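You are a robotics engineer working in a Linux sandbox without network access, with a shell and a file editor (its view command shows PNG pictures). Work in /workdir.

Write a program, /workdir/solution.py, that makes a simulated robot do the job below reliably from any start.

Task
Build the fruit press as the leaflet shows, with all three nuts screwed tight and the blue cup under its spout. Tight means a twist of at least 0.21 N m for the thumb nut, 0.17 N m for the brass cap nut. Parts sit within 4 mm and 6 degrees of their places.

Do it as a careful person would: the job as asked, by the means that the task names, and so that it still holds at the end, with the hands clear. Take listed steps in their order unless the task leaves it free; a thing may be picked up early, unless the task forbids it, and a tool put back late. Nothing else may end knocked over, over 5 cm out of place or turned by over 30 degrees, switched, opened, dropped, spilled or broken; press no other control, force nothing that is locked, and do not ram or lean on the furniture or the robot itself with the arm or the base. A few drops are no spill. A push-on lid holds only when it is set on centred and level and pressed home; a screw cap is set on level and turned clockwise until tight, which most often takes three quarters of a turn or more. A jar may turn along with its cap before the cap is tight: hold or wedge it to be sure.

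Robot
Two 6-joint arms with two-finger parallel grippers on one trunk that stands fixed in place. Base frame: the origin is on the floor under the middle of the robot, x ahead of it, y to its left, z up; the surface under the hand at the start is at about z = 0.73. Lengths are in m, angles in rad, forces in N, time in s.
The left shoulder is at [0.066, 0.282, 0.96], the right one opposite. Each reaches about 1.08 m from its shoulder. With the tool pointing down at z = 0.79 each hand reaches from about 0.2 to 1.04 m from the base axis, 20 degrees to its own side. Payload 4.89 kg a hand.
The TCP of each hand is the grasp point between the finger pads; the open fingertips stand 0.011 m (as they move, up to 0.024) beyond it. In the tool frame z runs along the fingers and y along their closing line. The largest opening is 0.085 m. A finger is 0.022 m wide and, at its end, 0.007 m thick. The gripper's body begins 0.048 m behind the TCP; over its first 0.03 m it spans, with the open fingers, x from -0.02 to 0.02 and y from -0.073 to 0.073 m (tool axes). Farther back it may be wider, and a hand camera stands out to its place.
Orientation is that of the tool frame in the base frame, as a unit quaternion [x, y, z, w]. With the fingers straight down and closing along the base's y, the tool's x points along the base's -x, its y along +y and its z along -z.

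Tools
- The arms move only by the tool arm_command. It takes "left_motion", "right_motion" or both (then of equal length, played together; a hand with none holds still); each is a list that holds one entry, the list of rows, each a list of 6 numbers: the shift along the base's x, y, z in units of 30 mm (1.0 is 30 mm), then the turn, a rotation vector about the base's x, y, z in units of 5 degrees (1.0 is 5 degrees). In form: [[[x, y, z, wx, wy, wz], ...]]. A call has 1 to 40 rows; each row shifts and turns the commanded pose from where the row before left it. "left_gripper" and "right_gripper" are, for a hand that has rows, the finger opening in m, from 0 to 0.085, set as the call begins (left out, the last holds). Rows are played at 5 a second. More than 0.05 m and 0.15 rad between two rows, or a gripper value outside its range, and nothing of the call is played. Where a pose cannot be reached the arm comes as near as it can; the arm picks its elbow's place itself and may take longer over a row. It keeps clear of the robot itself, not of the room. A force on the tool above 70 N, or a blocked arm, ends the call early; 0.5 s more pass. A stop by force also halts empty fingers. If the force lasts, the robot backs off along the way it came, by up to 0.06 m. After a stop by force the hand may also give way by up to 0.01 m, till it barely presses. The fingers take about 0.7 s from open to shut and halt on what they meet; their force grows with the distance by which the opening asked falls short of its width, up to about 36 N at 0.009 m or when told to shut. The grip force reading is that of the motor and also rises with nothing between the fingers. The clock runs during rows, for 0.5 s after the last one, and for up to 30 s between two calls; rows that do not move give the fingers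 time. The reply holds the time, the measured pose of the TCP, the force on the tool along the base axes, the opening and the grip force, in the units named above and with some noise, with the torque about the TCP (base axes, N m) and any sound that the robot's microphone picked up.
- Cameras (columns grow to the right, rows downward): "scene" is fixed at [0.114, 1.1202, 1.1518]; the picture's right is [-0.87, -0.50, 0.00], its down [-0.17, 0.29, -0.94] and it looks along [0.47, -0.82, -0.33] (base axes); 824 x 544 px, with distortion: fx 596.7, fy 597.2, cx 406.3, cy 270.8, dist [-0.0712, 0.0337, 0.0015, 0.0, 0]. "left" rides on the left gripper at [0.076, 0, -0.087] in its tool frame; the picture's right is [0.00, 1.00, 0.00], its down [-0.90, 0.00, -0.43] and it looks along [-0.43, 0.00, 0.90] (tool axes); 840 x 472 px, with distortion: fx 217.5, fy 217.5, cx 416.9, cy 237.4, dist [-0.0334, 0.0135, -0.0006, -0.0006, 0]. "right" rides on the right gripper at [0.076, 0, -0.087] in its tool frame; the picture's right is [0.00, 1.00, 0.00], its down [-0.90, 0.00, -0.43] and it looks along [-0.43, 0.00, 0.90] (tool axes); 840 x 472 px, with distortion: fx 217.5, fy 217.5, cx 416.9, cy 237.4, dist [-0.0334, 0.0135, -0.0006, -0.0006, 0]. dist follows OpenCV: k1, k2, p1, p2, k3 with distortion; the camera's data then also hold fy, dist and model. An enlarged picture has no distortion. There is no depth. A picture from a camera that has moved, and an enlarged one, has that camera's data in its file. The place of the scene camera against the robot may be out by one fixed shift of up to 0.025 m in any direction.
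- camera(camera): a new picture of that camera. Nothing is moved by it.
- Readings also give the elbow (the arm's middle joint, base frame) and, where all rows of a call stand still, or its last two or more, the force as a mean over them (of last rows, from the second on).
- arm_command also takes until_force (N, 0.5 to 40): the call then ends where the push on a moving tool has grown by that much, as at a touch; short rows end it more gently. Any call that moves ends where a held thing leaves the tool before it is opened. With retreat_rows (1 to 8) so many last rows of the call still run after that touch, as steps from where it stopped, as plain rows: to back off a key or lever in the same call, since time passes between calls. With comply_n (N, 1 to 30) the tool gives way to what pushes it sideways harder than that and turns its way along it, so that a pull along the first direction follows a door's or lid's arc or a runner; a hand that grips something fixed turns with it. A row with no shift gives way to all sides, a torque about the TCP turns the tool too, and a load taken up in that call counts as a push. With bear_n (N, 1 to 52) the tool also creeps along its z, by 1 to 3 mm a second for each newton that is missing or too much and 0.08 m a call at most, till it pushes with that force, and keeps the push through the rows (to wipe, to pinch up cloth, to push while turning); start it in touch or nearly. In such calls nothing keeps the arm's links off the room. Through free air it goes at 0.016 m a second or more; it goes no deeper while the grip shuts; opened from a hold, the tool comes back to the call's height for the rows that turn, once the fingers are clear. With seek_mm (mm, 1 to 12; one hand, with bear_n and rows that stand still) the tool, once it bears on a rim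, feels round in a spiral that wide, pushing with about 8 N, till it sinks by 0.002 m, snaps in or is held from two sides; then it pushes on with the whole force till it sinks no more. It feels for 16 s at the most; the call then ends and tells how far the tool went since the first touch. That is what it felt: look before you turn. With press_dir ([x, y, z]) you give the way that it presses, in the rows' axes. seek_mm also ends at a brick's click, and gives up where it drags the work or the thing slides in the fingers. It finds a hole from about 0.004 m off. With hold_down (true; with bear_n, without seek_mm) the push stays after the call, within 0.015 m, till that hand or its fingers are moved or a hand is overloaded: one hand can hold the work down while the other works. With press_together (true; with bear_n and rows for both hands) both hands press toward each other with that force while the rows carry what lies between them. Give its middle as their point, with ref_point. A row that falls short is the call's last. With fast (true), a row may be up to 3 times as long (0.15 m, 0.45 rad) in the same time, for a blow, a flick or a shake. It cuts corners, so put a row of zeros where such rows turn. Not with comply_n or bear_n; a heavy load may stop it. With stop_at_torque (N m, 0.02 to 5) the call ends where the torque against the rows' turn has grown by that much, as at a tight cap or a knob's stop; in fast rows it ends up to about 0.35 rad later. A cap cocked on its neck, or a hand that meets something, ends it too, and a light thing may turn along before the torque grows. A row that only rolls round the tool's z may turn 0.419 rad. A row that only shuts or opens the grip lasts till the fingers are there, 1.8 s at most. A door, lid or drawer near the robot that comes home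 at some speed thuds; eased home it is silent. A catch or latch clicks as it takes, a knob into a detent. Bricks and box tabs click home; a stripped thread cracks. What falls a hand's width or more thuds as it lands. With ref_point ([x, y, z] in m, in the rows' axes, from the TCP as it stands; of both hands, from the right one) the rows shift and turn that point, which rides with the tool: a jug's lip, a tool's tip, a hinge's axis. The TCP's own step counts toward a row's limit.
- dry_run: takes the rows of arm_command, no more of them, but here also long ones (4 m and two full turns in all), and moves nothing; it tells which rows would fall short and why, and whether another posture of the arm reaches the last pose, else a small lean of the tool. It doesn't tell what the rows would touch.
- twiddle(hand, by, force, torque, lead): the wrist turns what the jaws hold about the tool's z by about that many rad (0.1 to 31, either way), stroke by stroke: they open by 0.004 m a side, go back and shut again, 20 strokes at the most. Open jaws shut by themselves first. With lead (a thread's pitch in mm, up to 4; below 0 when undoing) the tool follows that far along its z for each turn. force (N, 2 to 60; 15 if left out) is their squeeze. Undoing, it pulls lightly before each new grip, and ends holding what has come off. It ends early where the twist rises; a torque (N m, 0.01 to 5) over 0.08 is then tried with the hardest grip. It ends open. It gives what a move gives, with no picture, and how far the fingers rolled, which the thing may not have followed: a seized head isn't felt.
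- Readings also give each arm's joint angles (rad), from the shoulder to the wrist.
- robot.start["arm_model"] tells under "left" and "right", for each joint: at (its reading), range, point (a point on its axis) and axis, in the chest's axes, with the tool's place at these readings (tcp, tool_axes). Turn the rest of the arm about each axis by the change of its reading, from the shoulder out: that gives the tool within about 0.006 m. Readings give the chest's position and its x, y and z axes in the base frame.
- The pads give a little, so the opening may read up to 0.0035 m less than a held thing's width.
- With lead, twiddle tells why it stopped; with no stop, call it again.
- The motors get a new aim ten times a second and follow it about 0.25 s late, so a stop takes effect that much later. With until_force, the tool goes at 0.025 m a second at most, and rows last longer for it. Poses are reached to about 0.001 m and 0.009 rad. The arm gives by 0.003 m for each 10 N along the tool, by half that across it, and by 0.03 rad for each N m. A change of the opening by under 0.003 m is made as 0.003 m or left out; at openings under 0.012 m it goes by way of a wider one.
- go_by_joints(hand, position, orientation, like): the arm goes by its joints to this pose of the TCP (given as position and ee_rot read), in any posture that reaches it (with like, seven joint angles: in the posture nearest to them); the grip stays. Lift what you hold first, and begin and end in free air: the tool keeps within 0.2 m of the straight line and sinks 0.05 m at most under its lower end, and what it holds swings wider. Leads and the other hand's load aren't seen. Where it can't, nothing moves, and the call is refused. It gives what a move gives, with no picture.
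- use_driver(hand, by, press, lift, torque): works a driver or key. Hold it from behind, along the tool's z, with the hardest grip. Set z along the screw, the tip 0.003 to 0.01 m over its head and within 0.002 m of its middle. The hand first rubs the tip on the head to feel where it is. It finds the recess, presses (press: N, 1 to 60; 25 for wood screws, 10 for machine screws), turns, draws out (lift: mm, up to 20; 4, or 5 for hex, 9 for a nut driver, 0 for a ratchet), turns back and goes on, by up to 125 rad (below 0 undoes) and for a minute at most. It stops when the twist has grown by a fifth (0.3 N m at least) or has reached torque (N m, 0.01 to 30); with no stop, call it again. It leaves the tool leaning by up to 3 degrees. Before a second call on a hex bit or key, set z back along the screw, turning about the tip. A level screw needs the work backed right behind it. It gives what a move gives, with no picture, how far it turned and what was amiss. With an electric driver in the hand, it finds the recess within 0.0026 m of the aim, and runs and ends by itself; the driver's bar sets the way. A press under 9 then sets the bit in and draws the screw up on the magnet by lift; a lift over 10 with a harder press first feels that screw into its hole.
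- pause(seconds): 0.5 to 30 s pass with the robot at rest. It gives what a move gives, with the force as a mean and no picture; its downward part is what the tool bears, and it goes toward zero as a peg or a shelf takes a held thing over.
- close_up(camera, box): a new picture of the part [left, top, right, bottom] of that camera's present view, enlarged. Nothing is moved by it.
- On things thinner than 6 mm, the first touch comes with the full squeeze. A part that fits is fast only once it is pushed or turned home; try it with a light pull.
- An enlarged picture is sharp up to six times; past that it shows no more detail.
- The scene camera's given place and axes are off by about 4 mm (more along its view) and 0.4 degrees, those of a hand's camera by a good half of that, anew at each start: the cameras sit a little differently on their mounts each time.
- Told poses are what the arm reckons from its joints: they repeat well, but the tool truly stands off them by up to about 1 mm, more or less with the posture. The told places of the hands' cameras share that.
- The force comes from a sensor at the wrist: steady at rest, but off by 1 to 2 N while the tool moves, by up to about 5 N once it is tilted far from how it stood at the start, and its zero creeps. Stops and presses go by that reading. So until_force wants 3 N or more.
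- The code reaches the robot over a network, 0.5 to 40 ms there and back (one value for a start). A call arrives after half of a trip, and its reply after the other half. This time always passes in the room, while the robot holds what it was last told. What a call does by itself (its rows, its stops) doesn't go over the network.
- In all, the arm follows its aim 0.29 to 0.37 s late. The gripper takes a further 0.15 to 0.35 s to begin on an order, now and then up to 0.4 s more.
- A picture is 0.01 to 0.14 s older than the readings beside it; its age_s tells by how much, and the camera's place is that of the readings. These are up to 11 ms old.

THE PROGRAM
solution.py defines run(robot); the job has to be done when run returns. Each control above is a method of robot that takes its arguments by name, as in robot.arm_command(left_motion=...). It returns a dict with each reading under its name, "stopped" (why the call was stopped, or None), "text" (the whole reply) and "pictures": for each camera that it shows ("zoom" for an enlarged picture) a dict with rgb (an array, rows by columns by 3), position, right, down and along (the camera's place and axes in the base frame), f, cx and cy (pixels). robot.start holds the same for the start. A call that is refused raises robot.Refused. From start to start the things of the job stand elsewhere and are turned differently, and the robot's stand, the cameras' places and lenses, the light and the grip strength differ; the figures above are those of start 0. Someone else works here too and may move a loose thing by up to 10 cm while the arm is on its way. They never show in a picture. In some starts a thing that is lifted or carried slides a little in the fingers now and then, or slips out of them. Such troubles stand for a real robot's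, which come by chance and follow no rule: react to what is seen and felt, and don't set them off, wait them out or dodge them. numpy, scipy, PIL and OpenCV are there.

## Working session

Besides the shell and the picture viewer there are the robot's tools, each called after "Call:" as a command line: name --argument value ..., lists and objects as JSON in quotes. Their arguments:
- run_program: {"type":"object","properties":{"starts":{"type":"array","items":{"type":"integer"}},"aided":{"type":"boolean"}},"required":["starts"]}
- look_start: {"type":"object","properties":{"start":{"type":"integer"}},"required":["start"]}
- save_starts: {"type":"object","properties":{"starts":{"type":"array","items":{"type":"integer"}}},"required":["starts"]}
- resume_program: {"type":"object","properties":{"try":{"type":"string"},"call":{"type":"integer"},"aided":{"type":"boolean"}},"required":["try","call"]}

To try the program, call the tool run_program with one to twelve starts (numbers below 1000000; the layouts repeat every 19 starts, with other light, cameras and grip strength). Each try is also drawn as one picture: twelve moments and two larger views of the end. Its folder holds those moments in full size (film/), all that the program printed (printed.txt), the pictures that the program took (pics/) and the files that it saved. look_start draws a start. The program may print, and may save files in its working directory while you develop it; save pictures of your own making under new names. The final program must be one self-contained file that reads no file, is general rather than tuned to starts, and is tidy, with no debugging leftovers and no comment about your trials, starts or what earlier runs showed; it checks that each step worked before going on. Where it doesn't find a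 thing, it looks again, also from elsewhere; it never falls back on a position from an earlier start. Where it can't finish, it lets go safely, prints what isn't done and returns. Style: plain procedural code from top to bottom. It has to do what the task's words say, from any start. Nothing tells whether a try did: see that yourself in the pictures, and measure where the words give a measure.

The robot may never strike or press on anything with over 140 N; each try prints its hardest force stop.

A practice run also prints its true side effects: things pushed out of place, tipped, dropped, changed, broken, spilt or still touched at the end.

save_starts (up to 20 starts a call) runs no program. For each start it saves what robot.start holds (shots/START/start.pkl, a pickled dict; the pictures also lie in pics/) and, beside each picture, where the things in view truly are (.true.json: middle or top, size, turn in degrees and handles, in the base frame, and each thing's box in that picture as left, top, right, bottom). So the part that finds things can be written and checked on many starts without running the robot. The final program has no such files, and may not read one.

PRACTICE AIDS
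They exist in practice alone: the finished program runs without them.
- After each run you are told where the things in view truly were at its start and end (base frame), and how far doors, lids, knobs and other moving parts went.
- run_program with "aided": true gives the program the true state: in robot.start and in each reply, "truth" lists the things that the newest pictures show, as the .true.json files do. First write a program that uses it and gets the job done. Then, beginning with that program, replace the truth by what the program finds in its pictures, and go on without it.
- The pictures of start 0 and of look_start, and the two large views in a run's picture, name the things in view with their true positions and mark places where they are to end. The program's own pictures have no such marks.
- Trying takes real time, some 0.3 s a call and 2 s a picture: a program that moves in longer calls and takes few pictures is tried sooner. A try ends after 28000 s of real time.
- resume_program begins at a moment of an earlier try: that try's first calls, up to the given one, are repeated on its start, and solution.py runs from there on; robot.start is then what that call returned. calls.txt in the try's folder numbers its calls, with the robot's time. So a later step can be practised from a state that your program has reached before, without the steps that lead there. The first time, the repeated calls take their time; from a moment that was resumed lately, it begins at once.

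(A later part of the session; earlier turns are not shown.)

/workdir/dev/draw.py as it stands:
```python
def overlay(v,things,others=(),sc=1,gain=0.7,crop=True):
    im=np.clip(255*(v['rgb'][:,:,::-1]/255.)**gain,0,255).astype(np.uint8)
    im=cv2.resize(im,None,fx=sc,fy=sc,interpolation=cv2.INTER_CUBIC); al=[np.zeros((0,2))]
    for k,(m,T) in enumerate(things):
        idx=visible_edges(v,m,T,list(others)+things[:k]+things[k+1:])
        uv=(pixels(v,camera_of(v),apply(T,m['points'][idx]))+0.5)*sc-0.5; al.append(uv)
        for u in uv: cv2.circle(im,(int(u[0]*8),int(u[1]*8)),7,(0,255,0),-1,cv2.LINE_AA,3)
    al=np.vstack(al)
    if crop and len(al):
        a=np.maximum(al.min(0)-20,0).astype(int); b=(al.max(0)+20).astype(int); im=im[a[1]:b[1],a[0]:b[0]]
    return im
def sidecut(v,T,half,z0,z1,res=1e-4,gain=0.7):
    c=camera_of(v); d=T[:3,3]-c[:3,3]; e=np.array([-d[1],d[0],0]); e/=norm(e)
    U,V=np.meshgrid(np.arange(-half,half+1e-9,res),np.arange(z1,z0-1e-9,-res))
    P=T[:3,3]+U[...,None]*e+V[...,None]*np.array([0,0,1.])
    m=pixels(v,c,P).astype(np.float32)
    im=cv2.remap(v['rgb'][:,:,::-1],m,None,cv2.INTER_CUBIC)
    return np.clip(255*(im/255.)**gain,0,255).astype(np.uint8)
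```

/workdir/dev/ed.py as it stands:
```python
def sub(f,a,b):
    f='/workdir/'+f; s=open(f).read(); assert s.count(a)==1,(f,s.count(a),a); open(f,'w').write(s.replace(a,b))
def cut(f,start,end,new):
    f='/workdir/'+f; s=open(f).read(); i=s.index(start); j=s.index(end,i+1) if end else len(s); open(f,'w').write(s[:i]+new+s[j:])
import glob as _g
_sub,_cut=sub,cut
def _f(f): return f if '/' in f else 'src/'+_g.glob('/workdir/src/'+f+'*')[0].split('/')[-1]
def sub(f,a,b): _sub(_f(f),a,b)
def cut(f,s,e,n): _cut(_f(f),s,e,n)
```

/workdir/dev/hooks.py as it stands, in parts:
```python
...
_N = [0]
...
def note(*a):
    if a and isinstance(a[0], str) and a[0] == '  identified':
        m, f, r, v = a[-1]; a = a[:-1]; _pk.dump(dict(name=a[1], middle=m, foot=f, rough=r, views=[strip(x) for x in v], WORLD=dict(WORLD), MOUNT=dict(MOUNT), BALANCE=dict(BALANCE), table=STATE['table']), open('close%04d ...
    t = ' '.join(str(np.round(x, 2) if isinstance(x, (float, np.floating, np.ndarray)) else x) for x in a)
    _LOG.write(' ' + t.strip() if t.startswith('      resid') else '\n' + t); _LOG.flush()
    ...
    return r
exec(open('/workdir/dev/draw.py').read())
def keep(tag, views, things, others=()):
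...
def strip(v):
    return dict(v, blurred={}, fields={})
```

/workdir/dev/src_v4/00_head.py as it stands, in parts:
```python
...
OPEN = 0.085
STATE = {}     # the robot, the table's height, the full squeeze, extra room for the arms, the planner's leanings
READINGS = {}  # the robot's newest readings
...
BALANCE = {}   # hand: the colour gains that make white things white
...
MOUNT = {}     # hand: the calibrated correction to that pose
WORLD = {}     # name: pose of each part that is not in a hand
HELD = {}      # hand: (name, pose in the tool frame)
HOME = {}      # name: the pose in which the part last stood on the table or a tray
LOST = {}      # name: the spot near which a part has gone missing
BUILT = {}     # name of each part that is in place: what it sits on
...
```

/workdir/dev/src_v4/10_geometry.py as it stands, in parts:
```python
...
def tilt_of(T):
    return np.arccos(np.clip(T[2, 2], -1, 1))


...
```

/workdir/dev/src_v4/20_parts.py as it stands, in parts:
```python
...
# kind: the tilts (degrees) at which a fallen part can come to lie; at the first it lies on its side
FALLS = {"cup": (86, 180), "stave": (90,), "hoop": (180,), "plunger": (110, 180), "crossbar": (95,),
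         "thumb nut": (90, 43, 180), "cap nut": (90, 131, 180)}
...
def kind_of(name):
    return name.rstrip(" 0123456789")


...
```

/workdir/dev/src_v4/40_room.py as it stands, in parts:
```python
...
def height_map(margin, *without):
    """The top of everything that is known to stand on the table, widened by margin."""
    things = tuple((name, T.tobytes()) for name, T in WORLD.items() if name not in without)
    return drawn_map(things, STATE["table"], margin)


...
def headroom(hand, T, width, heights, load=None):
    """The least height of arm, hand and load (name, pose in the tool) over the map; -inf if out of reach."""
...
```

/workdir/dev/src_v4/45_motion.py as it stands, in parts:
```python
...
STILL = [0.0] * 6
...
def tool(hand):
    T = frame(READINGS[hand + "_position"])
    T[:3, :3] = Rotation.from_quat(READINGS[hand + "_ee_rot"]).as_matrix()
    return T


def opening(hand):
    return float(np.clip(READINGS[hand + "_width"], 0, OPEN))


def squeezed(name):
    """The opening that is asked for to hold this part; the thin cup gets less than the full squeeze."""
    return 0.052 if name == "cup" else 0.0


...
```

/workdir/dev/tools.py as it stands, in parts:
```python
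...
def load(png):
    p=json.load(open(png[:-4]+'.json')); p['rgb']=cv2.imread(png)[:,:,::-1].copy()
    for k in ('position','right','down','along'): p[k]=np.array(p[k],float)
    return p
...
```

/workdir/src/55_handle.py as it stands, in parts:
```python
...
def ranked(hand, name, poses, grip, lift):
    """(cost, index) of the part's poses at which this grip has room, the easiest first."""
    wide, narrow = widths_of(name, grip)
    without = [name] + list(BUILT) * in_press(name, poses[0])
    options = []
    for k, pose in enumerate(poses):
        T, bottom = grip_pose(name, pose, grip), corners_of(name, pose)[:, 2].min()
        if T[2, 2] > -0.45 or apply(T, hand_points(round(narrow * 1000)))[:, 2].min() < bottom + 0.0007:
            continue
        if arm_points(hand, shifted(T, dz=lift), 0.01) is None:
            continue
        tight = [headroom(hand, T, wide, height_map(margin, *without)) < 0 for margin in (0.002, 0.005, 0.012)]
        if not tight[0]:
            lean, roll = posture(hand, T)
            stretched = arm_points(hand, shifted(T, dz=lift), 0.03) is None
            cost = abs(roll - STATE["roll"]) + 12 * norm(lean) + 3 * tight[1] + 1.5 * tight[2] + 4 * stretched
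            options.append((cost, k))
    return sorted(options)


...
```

View /workdir/m.png

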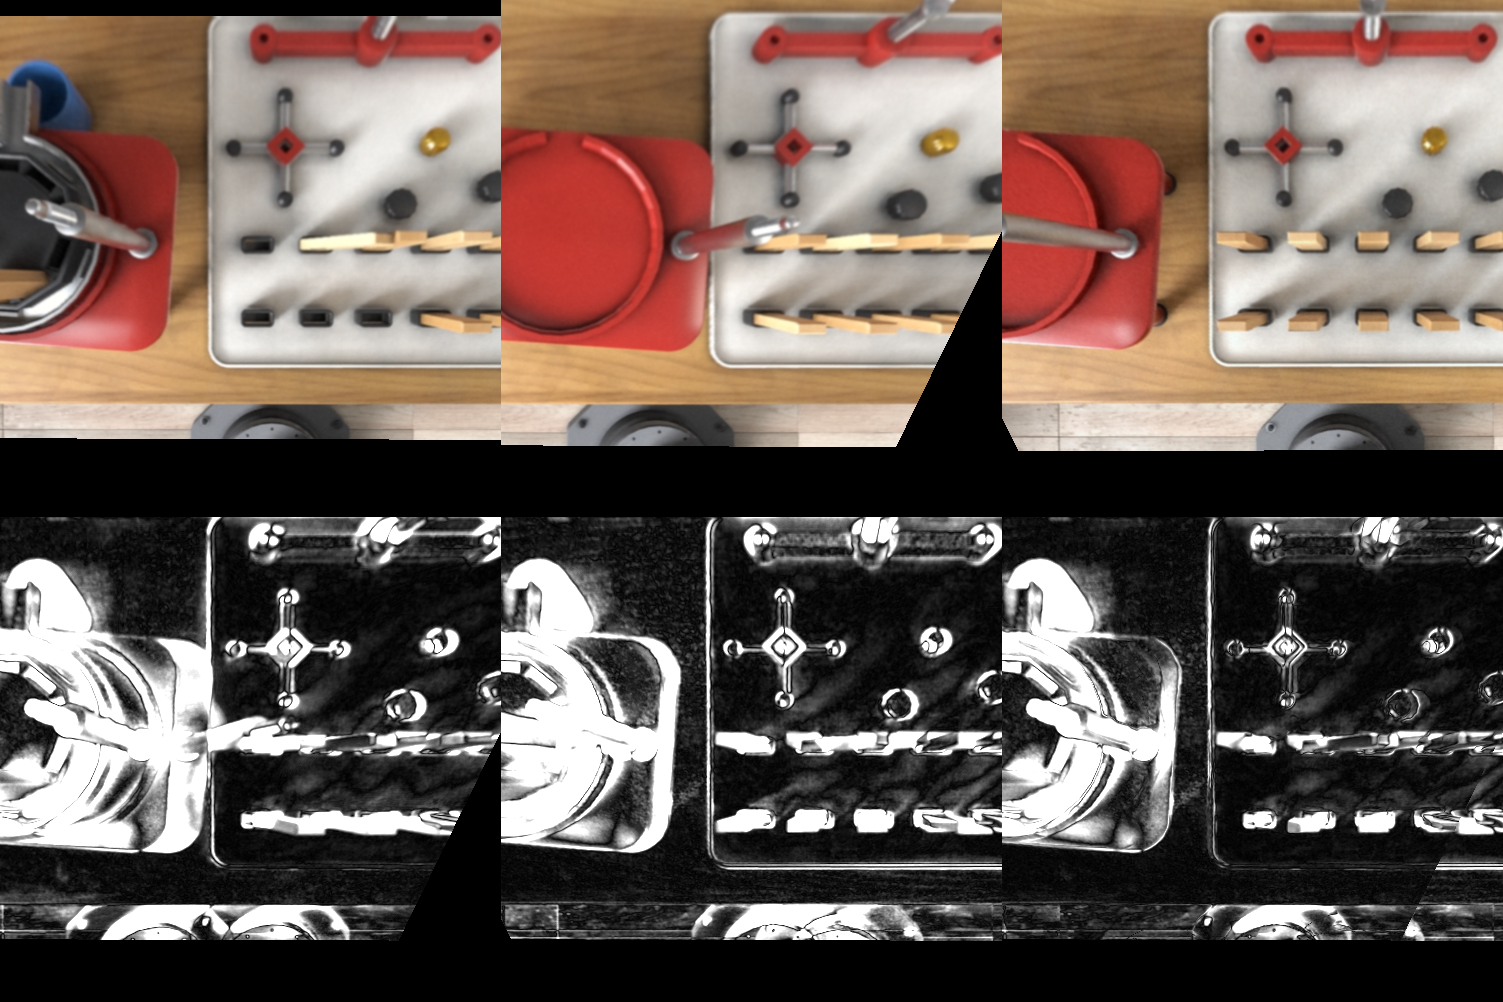

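```bash
cd /workdir; cat > /tmp/e4.py <<'EOF'
import sys; sys.path.insert(0,'/workdir/dev')
from ed import *
sub('55_handle','''        if not tight[0]:
''','''        if not tight[0] and headroom(hand, T, 0, height_map(0, *without)) > 0:
''')
sub('20_parts','"stave": (90,)','"stave": (90, 45)')
sub('dev/hooks.py','''        m, f, r, v = a[-1]; a = a[:-1]; _pk.dump(dict(name=a[1], middle=m, foot=f, rough=r, views=[strip(x) for x in v], WORLD=dict(WORLD), MOUNT=dict(MOUNT), BALANCE=dict(BALANCE), table=STATE['table']), open('close%04d.pkl' % _N[0], 'wb'))''','''        a = a[:-1]''')
open('/workdir/dev/hooks.py','a').write('''
_identify = identify
def identify(views, name, places, guesses=()):
    t0 = _time.time(); res = _identify(views, name, places, guesses)
    _pk.dump(dict(name=name, places=places, guesses=list(guesses), views=[strip(x) for x in views], WORLD=dict(WORLD), LOST=dict(LOST), BUILT=dict(BUILT), HOME=dict(HOME), MOUNT=dict(MOUNT), BALANCE=dict(BALANCE), table=STATE['table'], truth=READINGS.get('truth'), res=res), open('id%04d.pkl' % _N[0], 'wb'))
    return res
''')
open('/workdir/dev/x_slip.py','w').write('''
_ARM = {}
_set_on, _play = set_on, play
def set_on(hand, *a):
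    cfg = _json.load(open('/workdir/dev/cfg.json')); name = HELD[hand][0]
    if 'rng' not in _ARM: _ARM['rng'] = np.random.default_rng(int(abs(WORLD['stand'][0, 3]) * 1e7) + _N[0])
    _ARM['on'] = _ARM['rng'].random() < cfg.get('slip', {}).get(kind_of(name), cfg.get('slip', {}).get('', 0)) and name not in _ARM
    return _set_on(hand, *a)
def play(hand, rows, width=None, **o):
    if _ARM.get('on') and hand in HELD and len(rows) > 8:
        _ARM['on'] = False; name = HELD[hand][0]; _ARM[name] = 1
        k = int(_ARM['rng'].uniform(0, 0.6) * len(rows))
        if k: _play(hand, rows[:k])
        held = HELD.pop(hand); note('INJECT', name, 'row', k, '/', len(rows), tool(hand)[:3, 3] * 1000)
        _play(hand, rows[k:k + 4], min(opening(hand) + 0.006, OPEN)); HELD[hand] = held
        _play(hand, [STILL] * 2, squeezed(name))
        return _play(hand, rows[k + 4:])
    return _play(hand, rows, width, **o)
''')
EOF
python /tmp/e4.py; cat dev/build.py; cd dev; timeout 500 python t_sim.py 0 1 1 2>&1 | tail -8; cat t_sim.py | head -60
```

```text
import sys,glob
src=''.join(open(f).read() for f in sorted(glob.glob('/workdir/src/[0-8]*.py')))
extra=''.join(open('/workdir/dev/'+f).read() for f in sys.argv[1:])
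open('/workdir/solution.py','w').write(src+extra)
compile(src+extra,'solution.py','exec'); print(len(src.split('\n')),'lines')
1.0  cup:l  pan:l  flo:l llllllllll hoo:l  plu:l  cro:l !neither hand can bring the thumb nut to its place!GIVEUP rows 1382 21s
"""kinematic rehearsal: true poses, no pictures. usage: t_sim.py first_step seeds layouts..."""
from t_plan import *
import time
class Rb:
    class Refused(Exception): pass
LOG=[]; CUR={}
def note(*a):
    if a[0] in('SETBACK',): LOG.append('!%s!'%a[1])
    if a[0]=='==': LOG.append(a[2][0] if a[1][:5]=='stave' else ' %s:%s '%(a[1][:3],a[2][0]))
    if a[0]=='  spot': LOG.append('(relay)')
import eng, t_plan
G=eng.__dict__
def put(h,T):
    READINGS[h+'_position']=T[:3,3].copy(); READINGS[h+'_ee_rot']=Rotation.from_matrix(T[:3,:3]).as_quat(); READINGS[h+'_wrist_force']=[0,0,0]
def call(control,**a):
    h='left' if 'left_motion' in a else 'right'; T=tool(h); CUR['rows']=CUR.get('rows',0)+len(a[h+'_motion'][0])
    for r in np.array(a[h+'_motion'][0])*np.repeat([0.03,np.radians(5)],3):
        T=frame(T[:3,3])@twist(r)@frame(-T[:3,3])@T
        if arm_points(h,T) is None and 'x' not in LOG[-1:]: LOG.append('x')
    put(h,T)
    if h+'_gripper' in a:
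        w=a[h+'_gripper']; READINGS[h+'_width']=max(w,widths_of(CUR['name'])[1]) if 'name' in CUR else w
    return {'stopped':None}
def measure(hand,name,T,stops):
    CUR['name']=name
    for stop in stops:
        if norm(stop-AIM[hand])>0.01: travel(hand,stop,widths_of(name)[0])
    WORLD[name]=T; return T
def lower(hand,T,entry):
    glide(hand,T@inv(HELD[hand][1])); return 0
def bare_level(view,spot,radius):
    x,y,_=apply(inv(rack_of()),np.r_[spot,0]); d=max(abs(x)-0.16,abs(y-0.09)-0.175)
    if y<-0.125+radius: LOG.append('OFFTABLE')
    return TRAY_TOP if d<-radius else 0.0 if d>radius else None
G.update(refit=lambda v,m,T,*a:(T,0.5),note=note,call=call,measure=measure,lower=lower,measure_hold=lambda h:None,sight_support=lambda *a:None,twiddle=lambda *a:'torque asked',look=lambda *a:None,bare_level=bare_level,print=lambda *a,**k:None)
import os
if os.environ.get('V'):
    _route=G['route']
    def route(hand,start,goal,width,load=None,**k):
        r=_route(hand,start,goal,width,load,**k)
        if r is None and sys._getframe(1).f_code.co_name=='travel':
            h=height_map(0.018); line=poses_between(hand,start,goal)
            sys.stdout.write('NOROUTE %s %s -> %s by %s\n'%(hand,start[:3,3].round(3),goal[:3,3].round(3),sys._getframe(2).f_code.co_name))
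            for T in line:
                zs=[z for z in np.arange(0.74,1.4,0.01) if arm_points(hand,shifted(T,dz=z-T[2,3])) is not None]
                ok=[z for z in zs if headroom(hand,shifted(T,dz=z-T[2,3]),width,h,load)>0.015]
                sys.stdout.write('%.2f/%.2f '%(min(ok,default=0),max(zs,default=0)))
            sys.stdout.write('\n')
        return r
    G['route']=route
    _ho=G['hand_over']
    def hand_over(name,*a):
        sys.stdout.write('HO %s %s\n'%(name,[(n,(apply(inv(rack_of()),WORLD[n][:3,3])[:2]*1000).round()) for n in SMALL[1:] if n not in BUILT])); return _ho(name,*a)
    G['hand_over']=hand_over
first=int(sys.argv[1])
for i in map(int,sys.argv[3:]):
  for seed in range(int(sys.argv[2])):
    t0=time.time()
    if not layout(i): break
    STATE.update(robot=Rb,roll=0,leftward=2,wary=0.0); LOG.clear(); CUR.clear(); HELD.clear(); LOST.clear()
```

```bash
cd /workdir; cat > /tmp/e5.py <<'EOF'
import sys; sys.path.insert(0,'/workdir/dev')
from ed import *
sub('55_handle','''        if not tight[0] and headroom(hand, T, 0, height_map(0, *without)) > 0:
''','''        if not tight[0] and (tilt_of(pose) < 0.15 or headroom(hand, T, 0, height_map(0, *without)) > -0.002):
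''')
EOF
python /tmp/e5.py; cd dev; (timeout 500 python t_sim.py 0 1 1 9 2>&1 | tail -8) & timeout 550 python t_fall.py stave 0 12 2>&1 | tail -13 | cut -c1-150; wait
```

```text
1.0  cup:l  pan:l  flo:l llllllllll hoo:l  plu:l  cro:l  thu:l  thu:r (relay) han:l (relay) cap:l  cup True rows 2000 18s
9.0  cup:l  pan:l  flo:l llllllllll hoo:l  plu:l  cro:l  thu:l  thu:l (relay)(relay)(relay) han:l  cap:l  cup True rows 1864 12s
OK  0 56 t45 h78 table u0.0 room260:  l[45  0 60 45] 3s
OK  1 44 t90 h24 table u0.0 room44:  l[90  0 35 55] 2s
OK  2 56 t90 h24 table u0.0 room21:  push[-135.   36.]/24 l[90  0 35 55] 5s
OK  3 51 t45 h78 tray u0.0 room137:  l[45  0 60 45] 3s
OK  4 49 t45 h67 tray u0.0 room130:  l[45  0  0 45] 3s
OK  5 49 t45 h67 tray u0.0 room88:  l[45  0  0 45] 3s
OK  6 44 t90 h24 table u0.5 room16:  r[90  0 35 55] 2s
OK  7 47 t90 h9 table u0.0 room38:  l[90  0 45 45] 1s
OK  8 49 t90 h24 tray u0.0 room211:  r[90 90  0  0] l[90 90 25 25] l[90  0 35 55] 26s
OK  9 44 t90 h24 table u0.0 room64:  l[90  0 35 55] 2s
OK  10 51 t45 h78 tray u0.0 room120:  l[45  0 60 45] 3s
OK  11 38 t45 h78 tray u0.0 room65:  l[45  0 60 45] 3s
```

```bash
cd /workdir; echo '{"first":0,"last":19,"from":"","slip":{"stave":0.17,"":0.17}}' > dev/cfg.json; python dev/build.py hooks.py x_steps.py x_slip.py; rm -rf dev/src_v5; cp -r src dev/src_v5; df -h /workdir | tail -1; du -sh runs
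```

```text
1837 lines
/dev/vda        252G   11G   71G  13% /
8.8G	runs
```

Call:
run_program --starts '[80,82,83,86,88,89,90,91,92,93]' --aided true

```text
start 80: the program ran to its end; ended at 896 s after 384 calls; force stops 0; side effects: none; picture: runs/053_start80/film.png
truly, at the start (base frame, m): fruit press stand middle [0.55, 0.244, 0.846], turned -91.0 degrees; tasting cup middle [0.399, 0.499, 0.762], turned 143.0 degrees; juice pan middle [0.612, 0.633, 0.746], turned -90.0 degrees; basket floor middle [0.442, 0.653, 0.745], turned -90.0 degrees; wooden stave middle [0.42, 0.047, 0.779], turned -90.0 degrees; wooden stave middle [0.42, -0.009, 0.779], turned -90.0 degrees; wooden stave middle [0.42, -0.065, 0.779], turned -90.0 degrees; wooden stave middle [0.42, -0.121, 0.779], turned -90.0 degrees; wooden stave middle [0.42, -0.177, 0.779], turned -90.0 degrees; wooden stave middle [0.49, 0.047, 0.779], turned -90.0 degrees; wooden stave middle [0.49, -0.009, 0.779], turned -90.0 degrees; wooden stave middle [0.49, -0.065, 0.779], turned -90.0 degrees; wooden stave middle [0.49, -0.121, 0.779], turned -90.0 degrees; wooden stave middle [0.49, -0.177, 0.779], turned -90.0 degrees; basket hoop middle [0.515, 0.477, 0.745], turned -90.0 degrees; press plunger middle [0.655, 0.49, 0.78], turned -2.0 degrees
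truly, at the end (base frame, m): fruit press stand middle [0.55, 0.244, 0.846], turned -91.0 degrees; tasting cup middle [0.425, 0.245, 0.757], turned 113.0 degrees; juice pan middle [0.53, 0.245, 0.811], turned -91.0 degrees; basket floor middle [0.552, 0.245, 0.814], turned 161.0 degrees; wooden stave middle [0.601, 0.243, 0.853], turned -91.0 degrees; wooden stave middle [0.591, 0.215, 0.853], turned 52.0 degrees; wooden stave middle [0.565, 0.112, 0.734], turned -85.0 degrees; wooden stave middle [0.538, 0.293, 0.853], turned 17.0 degrees; wooden stave middle [0.512, 0.276, 0.853], turned 52.0 degrees; wooden stave middle [0.593, 0.273, 0.853], turned -55.0 degrees; wooden stave middle [0.566, 0.198, 0.853], turned 17.0 degrees; wooden stave middle [0.568, 0.292, 0.853], turned -19.0 degrees; wooden stave middle [0.536, 0.198, 0.853], turned -19.0 degrees; wooden stave middle [0.511, 0.217, 0.853], turned -56.0 degrees; basket hoop middle [0.515, 0.477, 0.745], turned -90.0 degrees; press plunger middle [0.655, 0.49, 0.78], turned -2.0 degrees
Setback: the stave is not in the fingers any more.
Setback: the stave is not in the fingers any more.
Setback: there is no room to take up the fallen stave.
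Setback: there is no room to take up the fallen stave.
Setback: there is no room to take up the fallen stave.
Setback: there is no room to take up the fallen stave.
Setback: there is no room to take up the fallen stave.
Setback: there is no room to take up the fallen stave.
Setback: there is no room to take up the fallen stave.
Setback: there is no room to take up the fallen stave.
GIVEUP 12

start 82: the program ran to its end; ended at 1281 s after 435 calls; force stops 0; side effects: none; picture: runs/053_start82/film.png
truly, at the start (base frame, m): fruit press stand middle [0.615, 0.201, 0.846], turned -90.0 degrees; tasting cup middle [0.447, 0.489, 0.762], turned 84.0 degrees; juice pan middle [0.662, 0.583, 0.746], turned -90.0 degrees; basket floor middle [0.492, 0.603, 0.745], turned -90.0 degrees; wooden stave middle [0.471, -0.031, 0.779], turned -93.0 degrees; wooden stave middle [0.468, -0.087, 0.779], turned -93.0 degrees; wooden stave middle [0.465, -0.143, 0.779], turned -93.0 degrees; wooden stave middle [0.462, -0.199, 0.779], turned -93.0 degrees; wooden stave middle [0.459, -0.255, 0.779], turned -93.0 degrees; wooden stave middle [0.541, -0.035, 0.779], turned -93.0 degrees; wooden stave middle [0.538, -0.091, 0.779], turned -93.0 degrees; wooden stave middle [0.535, -0.147, 0.779], turned -93.0 degrees; wooden stave middle [0.532, -0.203, 0.779], turned -93.0 degrees; wooden stave middle [0.529, -0.259, 0.779], turned -93.0 degrees; basket hoop middle [0.565, 0.427, 0.745], turned -90.0 degrees; press plunger middle [0.707, 0.42, 0.78], turned -90.0 degrees
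truly, at the end (base frame, m): fruit press stand middle [0.615, 0.201, 0.846], turned -90.0 degrees; tasting cup middle [0.49, 0.2, 0.757], turned 54.0 degrees; juice pan middle [0.594, 0.201, 0.811], turned -90.0 degrees; basket floor middle [0.615, 0.2, 0.814], turned 162.0 degrees; wooden stave middle [0.664, 0.2, 0.853], turned -90.0 degrees; wooden stave middle [0.654, 0.171, 0.853], turned 54.0 degrees; wooden stave middle [0.509, -0.085, 0.739], turned -35.0 degrees; wooden stave middle [0.652, 0.036, 0.734], turned 97.0 degrees; wooden stave middle [0.63, 0.247, 0.853], turned -18.0 degrees; wooden stave middle [0.546, 0.052, 0.771], turned 174.0 degrees; wooden stave middle [0.654, 0.23, 0.853], turned -55.0 degrees; wooden stave middle [0.65, -0.012, 0.749], turned 87.0 degrees; wooden stave middle [0.63, 0.153, 0.853], turned -162.0 degrees; wooden stave middle [0.599, 0.247, 0.853], turned 18.0 degrees; basket hoop middle [0.565, 0.427, 0.745], turned -90.0 degrees; press plunger middle [0.707, 0.42, 0.78], turned -90.0 degrees
Setback: the stave is not in the fingers any more.
Setback: the stave is not in the fingers any more.
Setback: the stave is not in the fingers any more.
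Setback: the stave is not in the fingers any more.
Setback: the stave is not in the fingers any more.
Setback: the stave is not in the fingers any more.
Setback: there is no room to take up the fallen stave.
Setback: there is no room to take up the fallen stave.
Setback: there is no room to take up the fallen stave.
Setback: there is no room to take up the fallen stave.
Setback: there is no room to take up the fallen stave.
Setback: there is no room to take up the fallen stave.
Setback: there is no room to take up the fallen stave.
Setback: there is no room to take up the fallen stave.
GIVEUP 9

start 83: the program ran to its end; ended at 2101 s after 675 calls; force stops 0; side effects: none; picture: runs/053_start83/film.png
truly, at the start (base frame, m): fruit press stand middle [0.558, 0.148, 0.846], turned 158.0 degrees; tasting cup middle [0.398, 0.422, 0.762], turned -16.0 degrees; juice pan middle [0.612, 0.533, 0.746], turned -90.0 degrees; basket floor middle [0.442, 0.553, 0.745], turned -90.0 degrees; wooden stave middle [0.428, -0.06, 0.779], turned -93.0 degrees; wooden stave middle [0.425, -0.116, 0.779], turned -93.0 degrees; wooden stave middle [0.422, -0.172, 0.779], turned -93.0 degrees; wooden stave middle [0.419, -0.228, 0.779], turned -93.0 degrees; wooden stave middle [0.416, -0.284, 0.779], turned -93.0 degrees; wooden stave middle [0.498, -0.064, 0.779], turned -93.0 degrees; wooden stave middle [0.495, -0.12, 0.779], turned -93.0 degrees; wooden stave middle [0.492, -0.176, 0.779], turned -93.0 degrees; wooden stave middle [0.489, -0.231, 0.779], turned -93.0 degrees; wooden stave middle [0.486, -0.287, 0.779], turned -93.0 degrees; basket hoop middle [0.515, 0.377, 0.745], turned -90.0 degrees; press plunger middle [0.675, 0.355, 0.78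], turned 116.0 degrees
truly, at the end (base frame, m): fruit press stand middle [0.558, 0.149, 0.846], turned 158.0 degrees; tasting cup middle [0.604, 0.264, 0.757], turned 22.0 degrees; juice pan middle [0.566, 0.167, 0.811], turned 158.0 degrees; basket floor middle [0.559, 0.147, 0.814], turned -165.0 degrees; wooden stave middle [0.54, 0.1, 0.853], turned -21.0 degrees; wooden stave middle [0.516, 0.12, 0.853], turned -57.0 degrees; wooden stave middle [0.597, 0.116, 0.853], turned 51.0 degrees; wooden stave middle [0.52, 0.179, 0.853], turned 51.0 degrees; wooden stave middle [0.545, 0.195, 0.853], turned 15.0 degrees; wooden stave middle [0.57, 0.099, 0.853], turned 14.0 degrees; wooden stave middle [0.509, 0.15, 0.853], turned -92.0 degrees; wooden stave middle [0.609, 0.144, 0.853], turned -94.0 degrees; wooden stave middle [0.6, 0.175, 0.853], turned -58.0 degrees; wooden stave middle [0.576, 0.193, 0.853], turned -21.0 degrees; basket hoop middle [0.558, 0.148, 0.891], turned -128.0 degrees; press plunger middle [0.559, 0.148, 0.87], turned 94.0 degrees
Setback: the stave is not in the fingers any more.
Setback: the stave is not in the fingers any more.
Setback: the cap nut is not in the fingers any more.
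Setback: the cap nut needs another grip.
Setback: the cap nut is not in the fingers any more.

start 86: the program ran to its end; ended at 959 s after 408 calls; force stops 0; side effects: none; picture: runs/053_start86/film.png
truly, at the start (base frame, m): fruit press stand middle [0.472, 0.144, 0.846], turned -158.0 degrees; tasting cup middle [0.395, 0.397, 0.762], turned -95.0 degrees; juice pan middle [0.609, 0.561, 0.746], turned -95.0 degrees; basket floor middle [0.441, 0.597, 0.745], turned -95.0 degrees; wooden stave middle [0.42, -0.053, 0.779], turned -90.0 degrees; wooden stave middle [0.42, -0.109, 0.779], turned -90.0 degrees; wooden stave middle [0.42, -0.165, 0.779], turned -90.0 degrees; wooden stave middle [0.42, -0.221, 0.779], turned -90.0 degrees; wooden stave middle [0.42, -0.277, 0.779], turned -90.0 degrees; wooden stave middle [0.49, -0.053, 0.779], turned -90.0 degrees; wooden stave middle [0.49, -0.109, 0.779], turned -90.0 degrees; wooden stave middle [0.49, -0.165, 0.779], turned -90.0 degrees; wooden stave middle [0.49, -0.221, 0.779], turned -90.0 degrees; wooden stave middle [0.49, -0.277, 0.779], turned -90.0 degrees; basket hoop middle [0.498, 0.415, 0.745], turned -95.0 degrees; press plunger middle [0.615, 0.413, 0.78], turned -95.0 degrees
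truly, at the end (base frame, m): fruit press stand middle [0.472, 0.144, 0.846], turned -158.0 degrees; tasting cup middle [0.425, 0.26, 0.757], turned -178.0 degrees; juice pan middle [0.464, 0.164, 0.811], turned -158.0 degrees; basket floor middle [0.472, 0.143, 0.814], turned -123.0 degrees; wooden stave middle [0.451, -0.075, 0.747], turned 20.0 degrees; wooden stave middle [0.46, 0.095, 0.853], turned -15.0 degrees; wooden stave middle [0.433, 0.112, 0.853], turned -51.0 degrees; wooden stave middle [0.511, 0.174, 0.853], turned -51.0 degrees; wooden stave middle [0.43, 0.17, 0.853], turned 57.0 degrees; wooden stave middle [0.49, 0.097, 0.853], turned 21.0 degrees; wooden stave middle [0.514, 0.117, 0.853], turned 57.0 degrees; wooden stave middle [0.522, 0.146, 0.853], turned -87.0 degrees; wooden stave middle [0.422, 0.14, 0.853], turned -87.0 degrees; wooden stave middle [0.485, 0.191, 0.853], turned -15.0 degrees; basket hoop middle [0.498, 0.415, 0.745], turned -95.0 degrees; press plunger middle [0.615, 0.413, 0.78], turned -95.0 degrees
Setback: the stave is not in the fingers any more.
Setback: the stave is not in the fingers any more.
Setback: there is no room to take up the fallen stave.
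Setback: there is no room to take up the fallen stave.
Setback: there is no room to take up the fallen stave.
Setback: there is no room to take up the fallen stave.
Setback: there is no room to take up the fallen stave.
Setback: there is no room to take up the fallen stave.
Setback: there is no room to take up the fallen stave.
Setback: there is no room to take up the fallen stave.
GIVEUP 12

start 88: the program ran to its end; ended at 716 s after 367 calls; force stops 0; side effects: none; picture: runs/053_start88/film.png
truly, at the start (base frame, m): fruit press stand middle [0.494, 0.248, 0.846], turned -86.0 degrees; tasting cup middle [0.359, 0.455, 0.762], turned -90.0 degrees; juice pan middle [0.555, 0.639, 0.746], turned -90.0 degrees; basket floor middle [0.385, 0.658, 0.745], turned -90.0 degrees; wooden stave middle [0.37, 0.047, 0.779], turned -90.0 degrees; wooden stave middle [0.37, -0.009, 0.779], turned -90.0 degrees; wooden stave middle [0.37, -0.065, 0.779], turned -90.0 degrees; wooden stave middle [0.37, -0.121, 0.779], turned -90.0 degrees; wooden stave middle [0.37, -0.177, 0.779], turned -90.0 degrees; wooden stave middle [0.44, 0.047, 0.779], turned -90.0 degrees; wooden stave middle [0.44, -0.009, 0.779], turned -90.0 degrees; wooden stave middle [0.44, -0.065, 0.779], turned -90.0 degrees; wooden stave middle [0.44, -0.121, 0.779], turned -90.0 degrees; wooden stave middle [0.44, -0.177, 0.779], turned -90.0 degrees; basket hoop middle [0.458, 0.482, 0.745], turned -90.0 degrees; press plunger middle [0.6, 0.476, 0.78], turned -90.0 degrees
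truly, at the end (base frame, m): fruit press stand middle [0.494, 0.248, 0.846], turned -86.0 degrees; tasting cup middle [0.37, 0.24, 0.757], turned -116.0 degrees; juice pan middle [0.473, 0.247, 0.811], turned -86.0 degrees; basket floor middle [0.494, 0.248, 0.814], turned 130.0 degrees; wooden stave middle [0.463, 0.085, 0.742], turned -91.0 degrees; wooden stave middle [0.544, 0.251, 0.853], turned -86.0 degrees; wooden stave middle [0.513, 0.202, 0.853], turned 22.0 degrees; wooden stave middle [0.476, 0.294, 0.853], turned 22.0 degrees; wooden stave middle [0.452, 0.274, 0.853], turned 58.0 degrees; wooden stave middle [0.537, 0.222, 0.853], turned 58.0 degrees; wooden stave middle [0.533, 0.279, 0.853], turned -50.0 degrees; wooden stave middle [0.506, 0.296, 0.853], turned -14.0 degrees; wooden stave middle [0.483, 0.199, 0.853], turned -14.0 degrees; wooden stave middle [0.457, 0.216, 0.853], turned -50.0 degrees; basket hoop middle [0.458, 0.482, 0.745], turned -90.0 degrees; press plunger middle [0.6, 0.476, 0.78], turned -90.0 degrees
Setback: the pan is not in the fingers any more.
Setback: the stave is not in the fingers any more.
Setback: there is no room to take up the fallen stave.
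Setback: there is no room to take up the fallen stave.
Setback: there is no room to take up the fallen stave.
Setback: there is no room to take up the fallen stave.
Setback: there is no room to take up the fallen stave.
Setback: there is no room to take up the fallen stave.
Setback: there is no room to take up the fallen stave.
Setback: there is no room to take up the fallen stave.
GIVEUP 12

start 89: the program ran to its end; ended at 1380 s after 426 calls; force stops 0; side effects: none; picture: runs/053_start89/film.png
truly, at the start (base frame, m): fruit press stand middle [0.523, 0.27, 0.846], turned -170.0 degrees; tasting cup middle [0.404, 0.473, 0.762], turned -89.0 degrees; juice pan middle [0.597, 0.66, 0.746], turned -89.0 degrees; basket floor middle [0.427, 0.676, 0.745], turned -89.0 degrees; wooden stave middle [0.419, 0.0, 0.779], turned -90.0 degrees; wooden stave middle [0.419, -0.056, 0.779], turned -90.0 degrees; wooden stave middle [0.419, -0.112, 0.779], turned -90.0 degrees; wooden stave middle [0.419, -0.168, 0.779], turned -90.0 degrees; wooden stave middle [0.419, -0.224, 0.779], turned -90.0 degrees; wooden stave middle [0.489, 0.001, 0.779], turned -90.0 degrees; wooden stave middle [0.489, -0.055, 0.779], turned -90.0 degrees; wooden stave middle [0.489, -0.111, 0.779], turned -90.0 degrees; wooden stave middle [0.489, -0.167, 0.779], turned -90.0 degrees; wooden stave middle [0.489, -0.223, 0.779], turned -90.0 degrees; basket hoop middle [0.503, 0.502, 0.745], turned -89.0 degrees; press plunger middle [0.65, 0.509, 0.78], turned -95.0 degrees
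truly, at the end (base frame, m): fruit press stand middle [0.523, 0.27, 0.846], turned -170.0 degrees; tasting cup middle [0.502, 0.394, 0.757], turned -19.0 degrees; juice pan middle [0.52, 0.291, 0.811], turned -171.0 degrees; basket floor middle [0.523, 0.271, 0.814], turned -134.0 degrees; wooden stave middle [0.532, 0.222, 0.853], turned 9.0 degrees; wooden stave middle [0.502, 0.226, 0.853], turned -27.0 degrees; wooden stave middle [0.572, 0.264, 0.853], turned 82.0 degrees; wooden stave middle [0.419, -0.168, 0.779], turned -90.0 degrees; wooden stave middle [0.419, -0.224, 0.779], turned -90.0 degrees; wooden stave middle [0.559, 0.236, 0.853], turned 45.0 degrees; wooden stave middle [0.479, 0.248, 0.853], turned -62.0 degrees; wooden stave middle [0.519, 0.021, 0.779], turned -82.0 degrees; wooden stave middle [0.489, -0.167, 0.779], turned -90.0 degrees; wooden stave middle [0.489, -0.223, 0.779], turned -90.0 degrees; basket hoop middle [0.503, 0.502, 0.745], turned -89.0 degrees; press plunger middle [0.65, 0.509, 0.78], turned -95.0 degrees
Setback: the stave is not in the fingers any more.
Setback: the stave is not in the fingers any more.
Setback: the stave is not in the fingers any more.
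Setback: the stave is not where it should be.
Setback: the stave is not where it should be.
Setback: the stave is not where it should be.
Setback: the stave is not where it should be.
Setback: the stave is not where it should be.
Setback: the stave is not where it should be.
Setback: the stave is not where it should be.
GIVEUP 8

start 90: the program ran to its end; ended at 1224 s after 467 calls; force stops 0; side effects: press stave on the floor; picture: runs/053_start90/film.png
truly, at the start (base frame, m): fruit press stand middle [0.417, 0.189, 0.846], turned -3.0 degrees; tasting cup middle [0.351, 0.359, 0.762], turned -92.0 degrees; juice pan middle [0.554, 0.535, 0.746], turned -92.0 degrees; basket floor middle [0.385, 0.561, 0.745], turned -92.0 degrees; wooden stave middle [0.377, -0.027, 0.779], turned -91.0 degrees; wooden stave middle [0.376, -0.083, 0.779], turned -91.0 degrees; wooden stave middle [0.375, -0.138, 0.779], turned -91.0 degrees; wooden stave middle [0.374, -0.194, 0.779], turned -91.0 degrees; wooden stave middle [0.373, -0.25, 0.779], turned -91.0 degrees; wooden stave middle [0.447, -0.028, 0.779], turned -91.0 degrees; wooden stave middle [0.446, -0.084, 0.779], turned -91.0 degrees; wooden stave middle [0.445, -0.14, 0.779], turned -91.0 degrees; wooden stave middle [0.444, -0.196, 0.779], turned -91.0 degrees; wooden stave middle [0.443, -0.252, 0.779], turned -91.0 degrees; basket hoop middle [0.452, 0.382, 0.745], turned -92.0 degrees; press plunger middle [0.594, 0.37, 0.78], turned -92.0 degrees
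truly, at the end (base frame, m): fruit press stand middle [0.417, 0.189, 0.846], turned -3.0 degrees; tasting cup middle [0.409, 0.064, 0.757], turned 164.0 degrees; juice pan middle [0.416, 0.168, 0.811], turned -4.0 degrees; basket floor middle [0.418, 0.19, 0.814], turned -112.0 degrees; wooden stave middle [0.336, 0.011, 0.004], turned -60.0 degrees; wooden stave middle [0.45, 0.228, 0.853], turned -40.0 degrees; wooden stave middle [0.467, 0.202, 0.853], turned -76.0 degrees; wooden stave middle [0.37, 0.178, 0.853], turned -76.0 degrees; wooden stave middle [0.464, 0.171, 0.853], turned 68.0 degrees; wooden stave middle [0.422, 0.24, 0.853], turned -4.0 degrees; wooden stave middle [0.392, 0.232, 0.853], turned 32.0 degrees; wooden stave middle [0.372, 0.208, 0.853], turned 68.0 degrees; wooden stave middle [0.445, 0.148, 0.853], turned -148.0 degrees; wooden stave middle [0.386, 0.152, 0.853], turned -40.0 degrees; basket hoop middle [0.452, 0.382, 0.745], turned -92.0 degrees; press plunger middle [0.594, 0.37, 0.78], turned -92.0 degrees
Setback: the stave is not in the fingers any more.
Setback: the stave is not in the fingers any more.
Setback: there is no room to take up the fallen stave.
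Setback: there is no room to take up the fallen stave.
Setback: there is no room to take up the fallen stave.
Setback: there is no room to take up the fallen stave.
Setback: there is no room to take up the fallen stave.
Setback: there is no room to take up the fallen stave.
Setback: there is no room to take up the fallen stave.
Setback: there is no room to take up the fallen stave.
GIVEUP 12

start 91: the program ran to its end; ended at 780 s after 357 calls; force stops 0; side effects: none; picture: runs/053_start91/film.png
truly, at the start (base frame, m): fruit press stand middle [0.514, 0.254, 0.846], turned -90.0 degrees; tasting cup middle [0.356, 0.478, 0.762], turned -88.0 degrees; juice pan middle [0.546, 0.668, 0.746], turned -88.0 degrees; basket floor middle [0.376, 0.682, 0.745], turned -88.0 degrees; wooden stave middle [0.382, 0.048, 0.779], turned -94.0 degrees; wooden stave middle [0.378, -0.008, 0.779], turned -94.0 degrees; wooden stave middle [0.375, -0.064, 0.779], turned -94.0 degrees; wooden stave middle [0.371, -0.119, 0.779], turned -94.0 degrees; wooden stave middle [0.368, -0.175, 0.779], turned -94.0 degrees; wooden stave middle [0.452, 0.044, 0.779], turned -94.0 degrees; wooden stave middle [0.448, -0.012, 0.779], turned -94.0 degrees; wooden stave middle [0.445, -0.068, 0.779], turned -94.0 degrees; wooden stave middle [0.441, -0.124, 0.779], turned -94.0 degrees; wooden stave middle [0.437, -0.18, 0.779], turned -94.0 degrees; basket hoop middle [0.455, 0.509, 0.745], turned -88.0 degrees; press plunger middle [0.597, 0.507, 0.78], turned -88.0 degrees
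truly, at the end (base frame, m): fruit press stand middle [0.514, 0.254, 0.846], turned -90.0 degrees; tasting cup middle [0.389, 0.253, 0.757], turned -132.0 degrees; juice pan middle [0.494, 0.254, 0.811], turned -90.0 degrees; basket floor middle [0.516, 0.254, 0.814], turned 126.0 degrees; wooden stave middle [0.565, 0.255, 0.853], turned -90.0 degrees; wooden stave middle [0.556, 0.225, 0.853], turned 54.0 degrees; wooden stave middle [0.53, 0.207, 0.853], turned 18.0 degrees; wooden stave middle [0.462, 0.088, 0.743], turned -51.0 degrees; wooden stave middle [0.501, 0.207, 0.853], turned -18.0 degrees; wooden stave middle [0.555, 0.284, 0.853], turned -54.0 degrees; wooden stave middle [0.531, 0.302, 0.853], turned -18.0 degrees; wooden stave middle [0.51, 0.106, 0.734], turned -93.0 degrees; wooden stave middle [0.501, 0.302, 0.853], turned -162.0 degrees; wooden stave middle [0.476, 0.284, 0.853], turned 54.0 degrees; basket hoop middle [0.455, 0.509, 0.745], turned -88.0 degrees; press plunger middle [0.597, 0.507, 0.78], turned -88.0 degrees
Setback: the stave is not in the fingers any more.
Setback: the stave is not in the fingers any more.
Setback: the stave is not in the fingers any more.
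Setback: there is no room to take up the fallen stave.
Setback: there is no room to take up the fallen stave.
Setback: there is no room to take up the fallen stave.
Setback: there is no room to take up the fallen stave.
Setback: there is no room to take up the fallen stave.
Setback: there is no room to take up the fallen stave.
Setback: there is no room to take up the fallen stave.
Setback: there is no room to take up the fallen stave.
GIVEUP 11

start 92: the program ran to its end; ended at 876 s after 413 calls; force stops 0; side effects: none; picture: runs/053_start92/film.png
truly, at the start (base frame, m): fruit press stand middle [0.543, 0.247, 0.846], turned 86.0 degrees; tasting cup middle [0.447, 0.468, 0.762], turned -90.0 degrees; juice pan middle [0.645, 0.65, 0.746], turned -90.0 degrees; basket floor middle [0.475, 0.671, 0.745], turned -90.0 degrees; wooden stave middle [0.47, 0.047, 0.779], turned -90.0 degrees; wooden stave middle [0.47, -0.009, 0.779], turned -90.0 degrees; wooden stave middle [0.47, -0.065, 0.779], turned -90.0 degrees; wooden stave middle [0.47, -0.121, 0.779], turned -90.0 degrees; wooden stave middle [0.47, -0.177, 0.779], turned -90.0 degrees; wooden stave middle [0.54, 0.047, 0.779], turned -90.0 degrees; wooden stave middle [0.54, -0.009, 0.779], turned -90.0 degrees; wooden stave middle [0.54, -0.065, 0.779], turned -90.0 degrees; wooden stave middle [0.54, -0.121, 0.779], turned -90.0 degrees; wooden stave middle [0.54, -0.177, 0.779], turned -90.0 degrees; basket hoop middle [0.547, 0.494, 0.745], turned -90.0 degrees; press plunger middle [0.689, 0.486, 0.78], turned -90.0 degrees
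truly, at the end (base frame, m): fruit press stand middle [0.543, 0.247, 0.846], turned 86.0 degrees; tasting cup middle [0.669, 0.239, 0.757], turned -124.0 degrees; juice pan middle [0.565, 0.245, 0.811], turned 86.0 degrees; basket floor middle [0.544, 0.247, 0.814], turned -59.0 degrees; wooden stave middle [0.495, 0.251, 0.853], turned -95.0 degrees; wooden stave middle [0.507, 0.28, 0.853], turned 49.0 degrees; wooden stave middle [0.533, 0.296, 0.853], turned 13.0 degrees; wooden stave middle [0.556, 0.199, 0.853], turned 13.0 degrees; wooden stave middle [0.587, 0.273, 0.853], turned -59.0 degrees; wooden stave middle [0.501, 0.222, 0.853], turned 121.0 degrees; wooden stave middle [0.525, 0.201, 0.853], turned -23.0 degrees; wooden stave middle [0.563, 0.293, 0.853], turned -22.0 degrees; wooden stave middle [0.582, 0.215, 0.853], turned 49.0 degrees; wooden stave middle [0.578, 0.109, 0.774], turned -15.0 degrees; basket hoop middle [0.547, 0.494, 0.745], turned -90.0 degrees; press plunger middle [0.689, 0.486, 0.78], turned -90.0 degrees
Setback: the floor is not in the fingers any more.
Setback: the stave is not in the fingers any more.
Setback: the stave is not in the fingers any more.
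Setback: neither hand can bring the stave to its place.
Setback: neither hand can bring the stave to its place.
Setback: neither hand can bring the stave to its place.
Setback: neither hand can bring the stave to its place.
Setback: neither hand can bring the stave to its place.
Setback: neither hand can bring the stave to its place.
Setback: neither hand can bring the stave to its place.
GIVEUP 12

start 93: the program ran to its end; ended at 1110 s after 592 calls; force stops 0; side effects: press cup broken; picture: runs/053_start93/film.png
truly, at the start (base frame, m): fruit press stand middle [0.53, 0.25, 0.846], turned -92.0 degrees; tasting cup middle [0.406, 0.487, 0.762], turned -6.0 degrees; juice pan middle [0.606, 0.657, 0.746], turned -86.0 degrees; basket floor middle [0.435, 0.663, 0.745], turned -86.0 degrees; wooden stave middle [0.42, 0.047, 0.779], turned -90.0 degrees; wooden stave middle [0.42, -0.009, 0.779], turned -90.0 degrees; wooden stave middle [0.42, -0.065, 0.779], turned -90.0 degrees; wooden stave middle [0.42, -0.121, 0.779], turned -90.0 degrees; wooden stave middle [0.42, -0.177, 0.779], turned -90.0 degrees; wooden stave middle [0.49, 0.047, 0.779], turned -90.0 degrees; wooden stave middle [0.49, -0.009, 0.779], turned -90.0 degrees; wooden stave middle [0.49, -0.065, 0.779], turned -90.0 degrees; wooden stave middle [0.49, -0.121, 0.779], turned -90.0 degrees; wooden stave middle [0.49, -0.177, 0.779], turned -90.0 degrees; basket hoop middle [0.521, 0.494, 0.745], turned -86.0 degrees; press plunger middle [0.664, 0.498, 0.78], turned -86.0 degrees
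truly, at the end (base frame, m): fruit press stand middle [0.53, 0.25, 0.846], turned -92.0 degrees; tasting cup middle [-7.942, 0.621, -59.986], turned -46.0 degrees; juice pan middle [0.606, 0.657, 0.746], turned -86.0 degrees; basket floor middle [0.435, 0.663, 0.745], turned -86.0 degrees; wooden stave middle [0.42, 0.047, 0.779], turned -90.0 degrees; wooden stave middle [0.42, -0.009, 0.779], turned -90.0 degrees; wooden stave middle [0.42, -0.065, 0.779], turned -90.0 degrees; wooden stave middle [0.42, -0.121, 0.779], turned -90.0 degrees; wooden stave middle [0.42, -0.177, 0.779], turned -90.0 degrees; wooden stave middle [0.49, 0.047, 0.779], turned -90.0 degrees; wooden stave middle [0.49, -0.009, 0.779], turned -90.0 degrees; wooden stave middle [0.49, -0.065, 0.779], turned -90.0 degrees; wooden stave middle [0.49, -0.121, 0.779], turned -90.0 degrees; wooden stave middle [0.49, -0.177, 0.779], turned -90.0 degrees; basket hoop middle [0.521, 0.494, 0.745], turned -86.0 degrees; press plunger middle [0.664, 0.498, 0.78], turned -86.0 degrees
Setback: the cup is not in the fingers any more.
Setback: the cup is nowhere to be seen.
Setback: the cup is nowhere to be seen.
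Setback: the cup is nowhere to be seen.
Setback: the cup is nowhere to be seen.
Setback: the cup is nowhere to be seen.
Setback: the cup is nowhere to be seen.
Setback: the cup is nowhere to be seen.
GIVEUP 0
```

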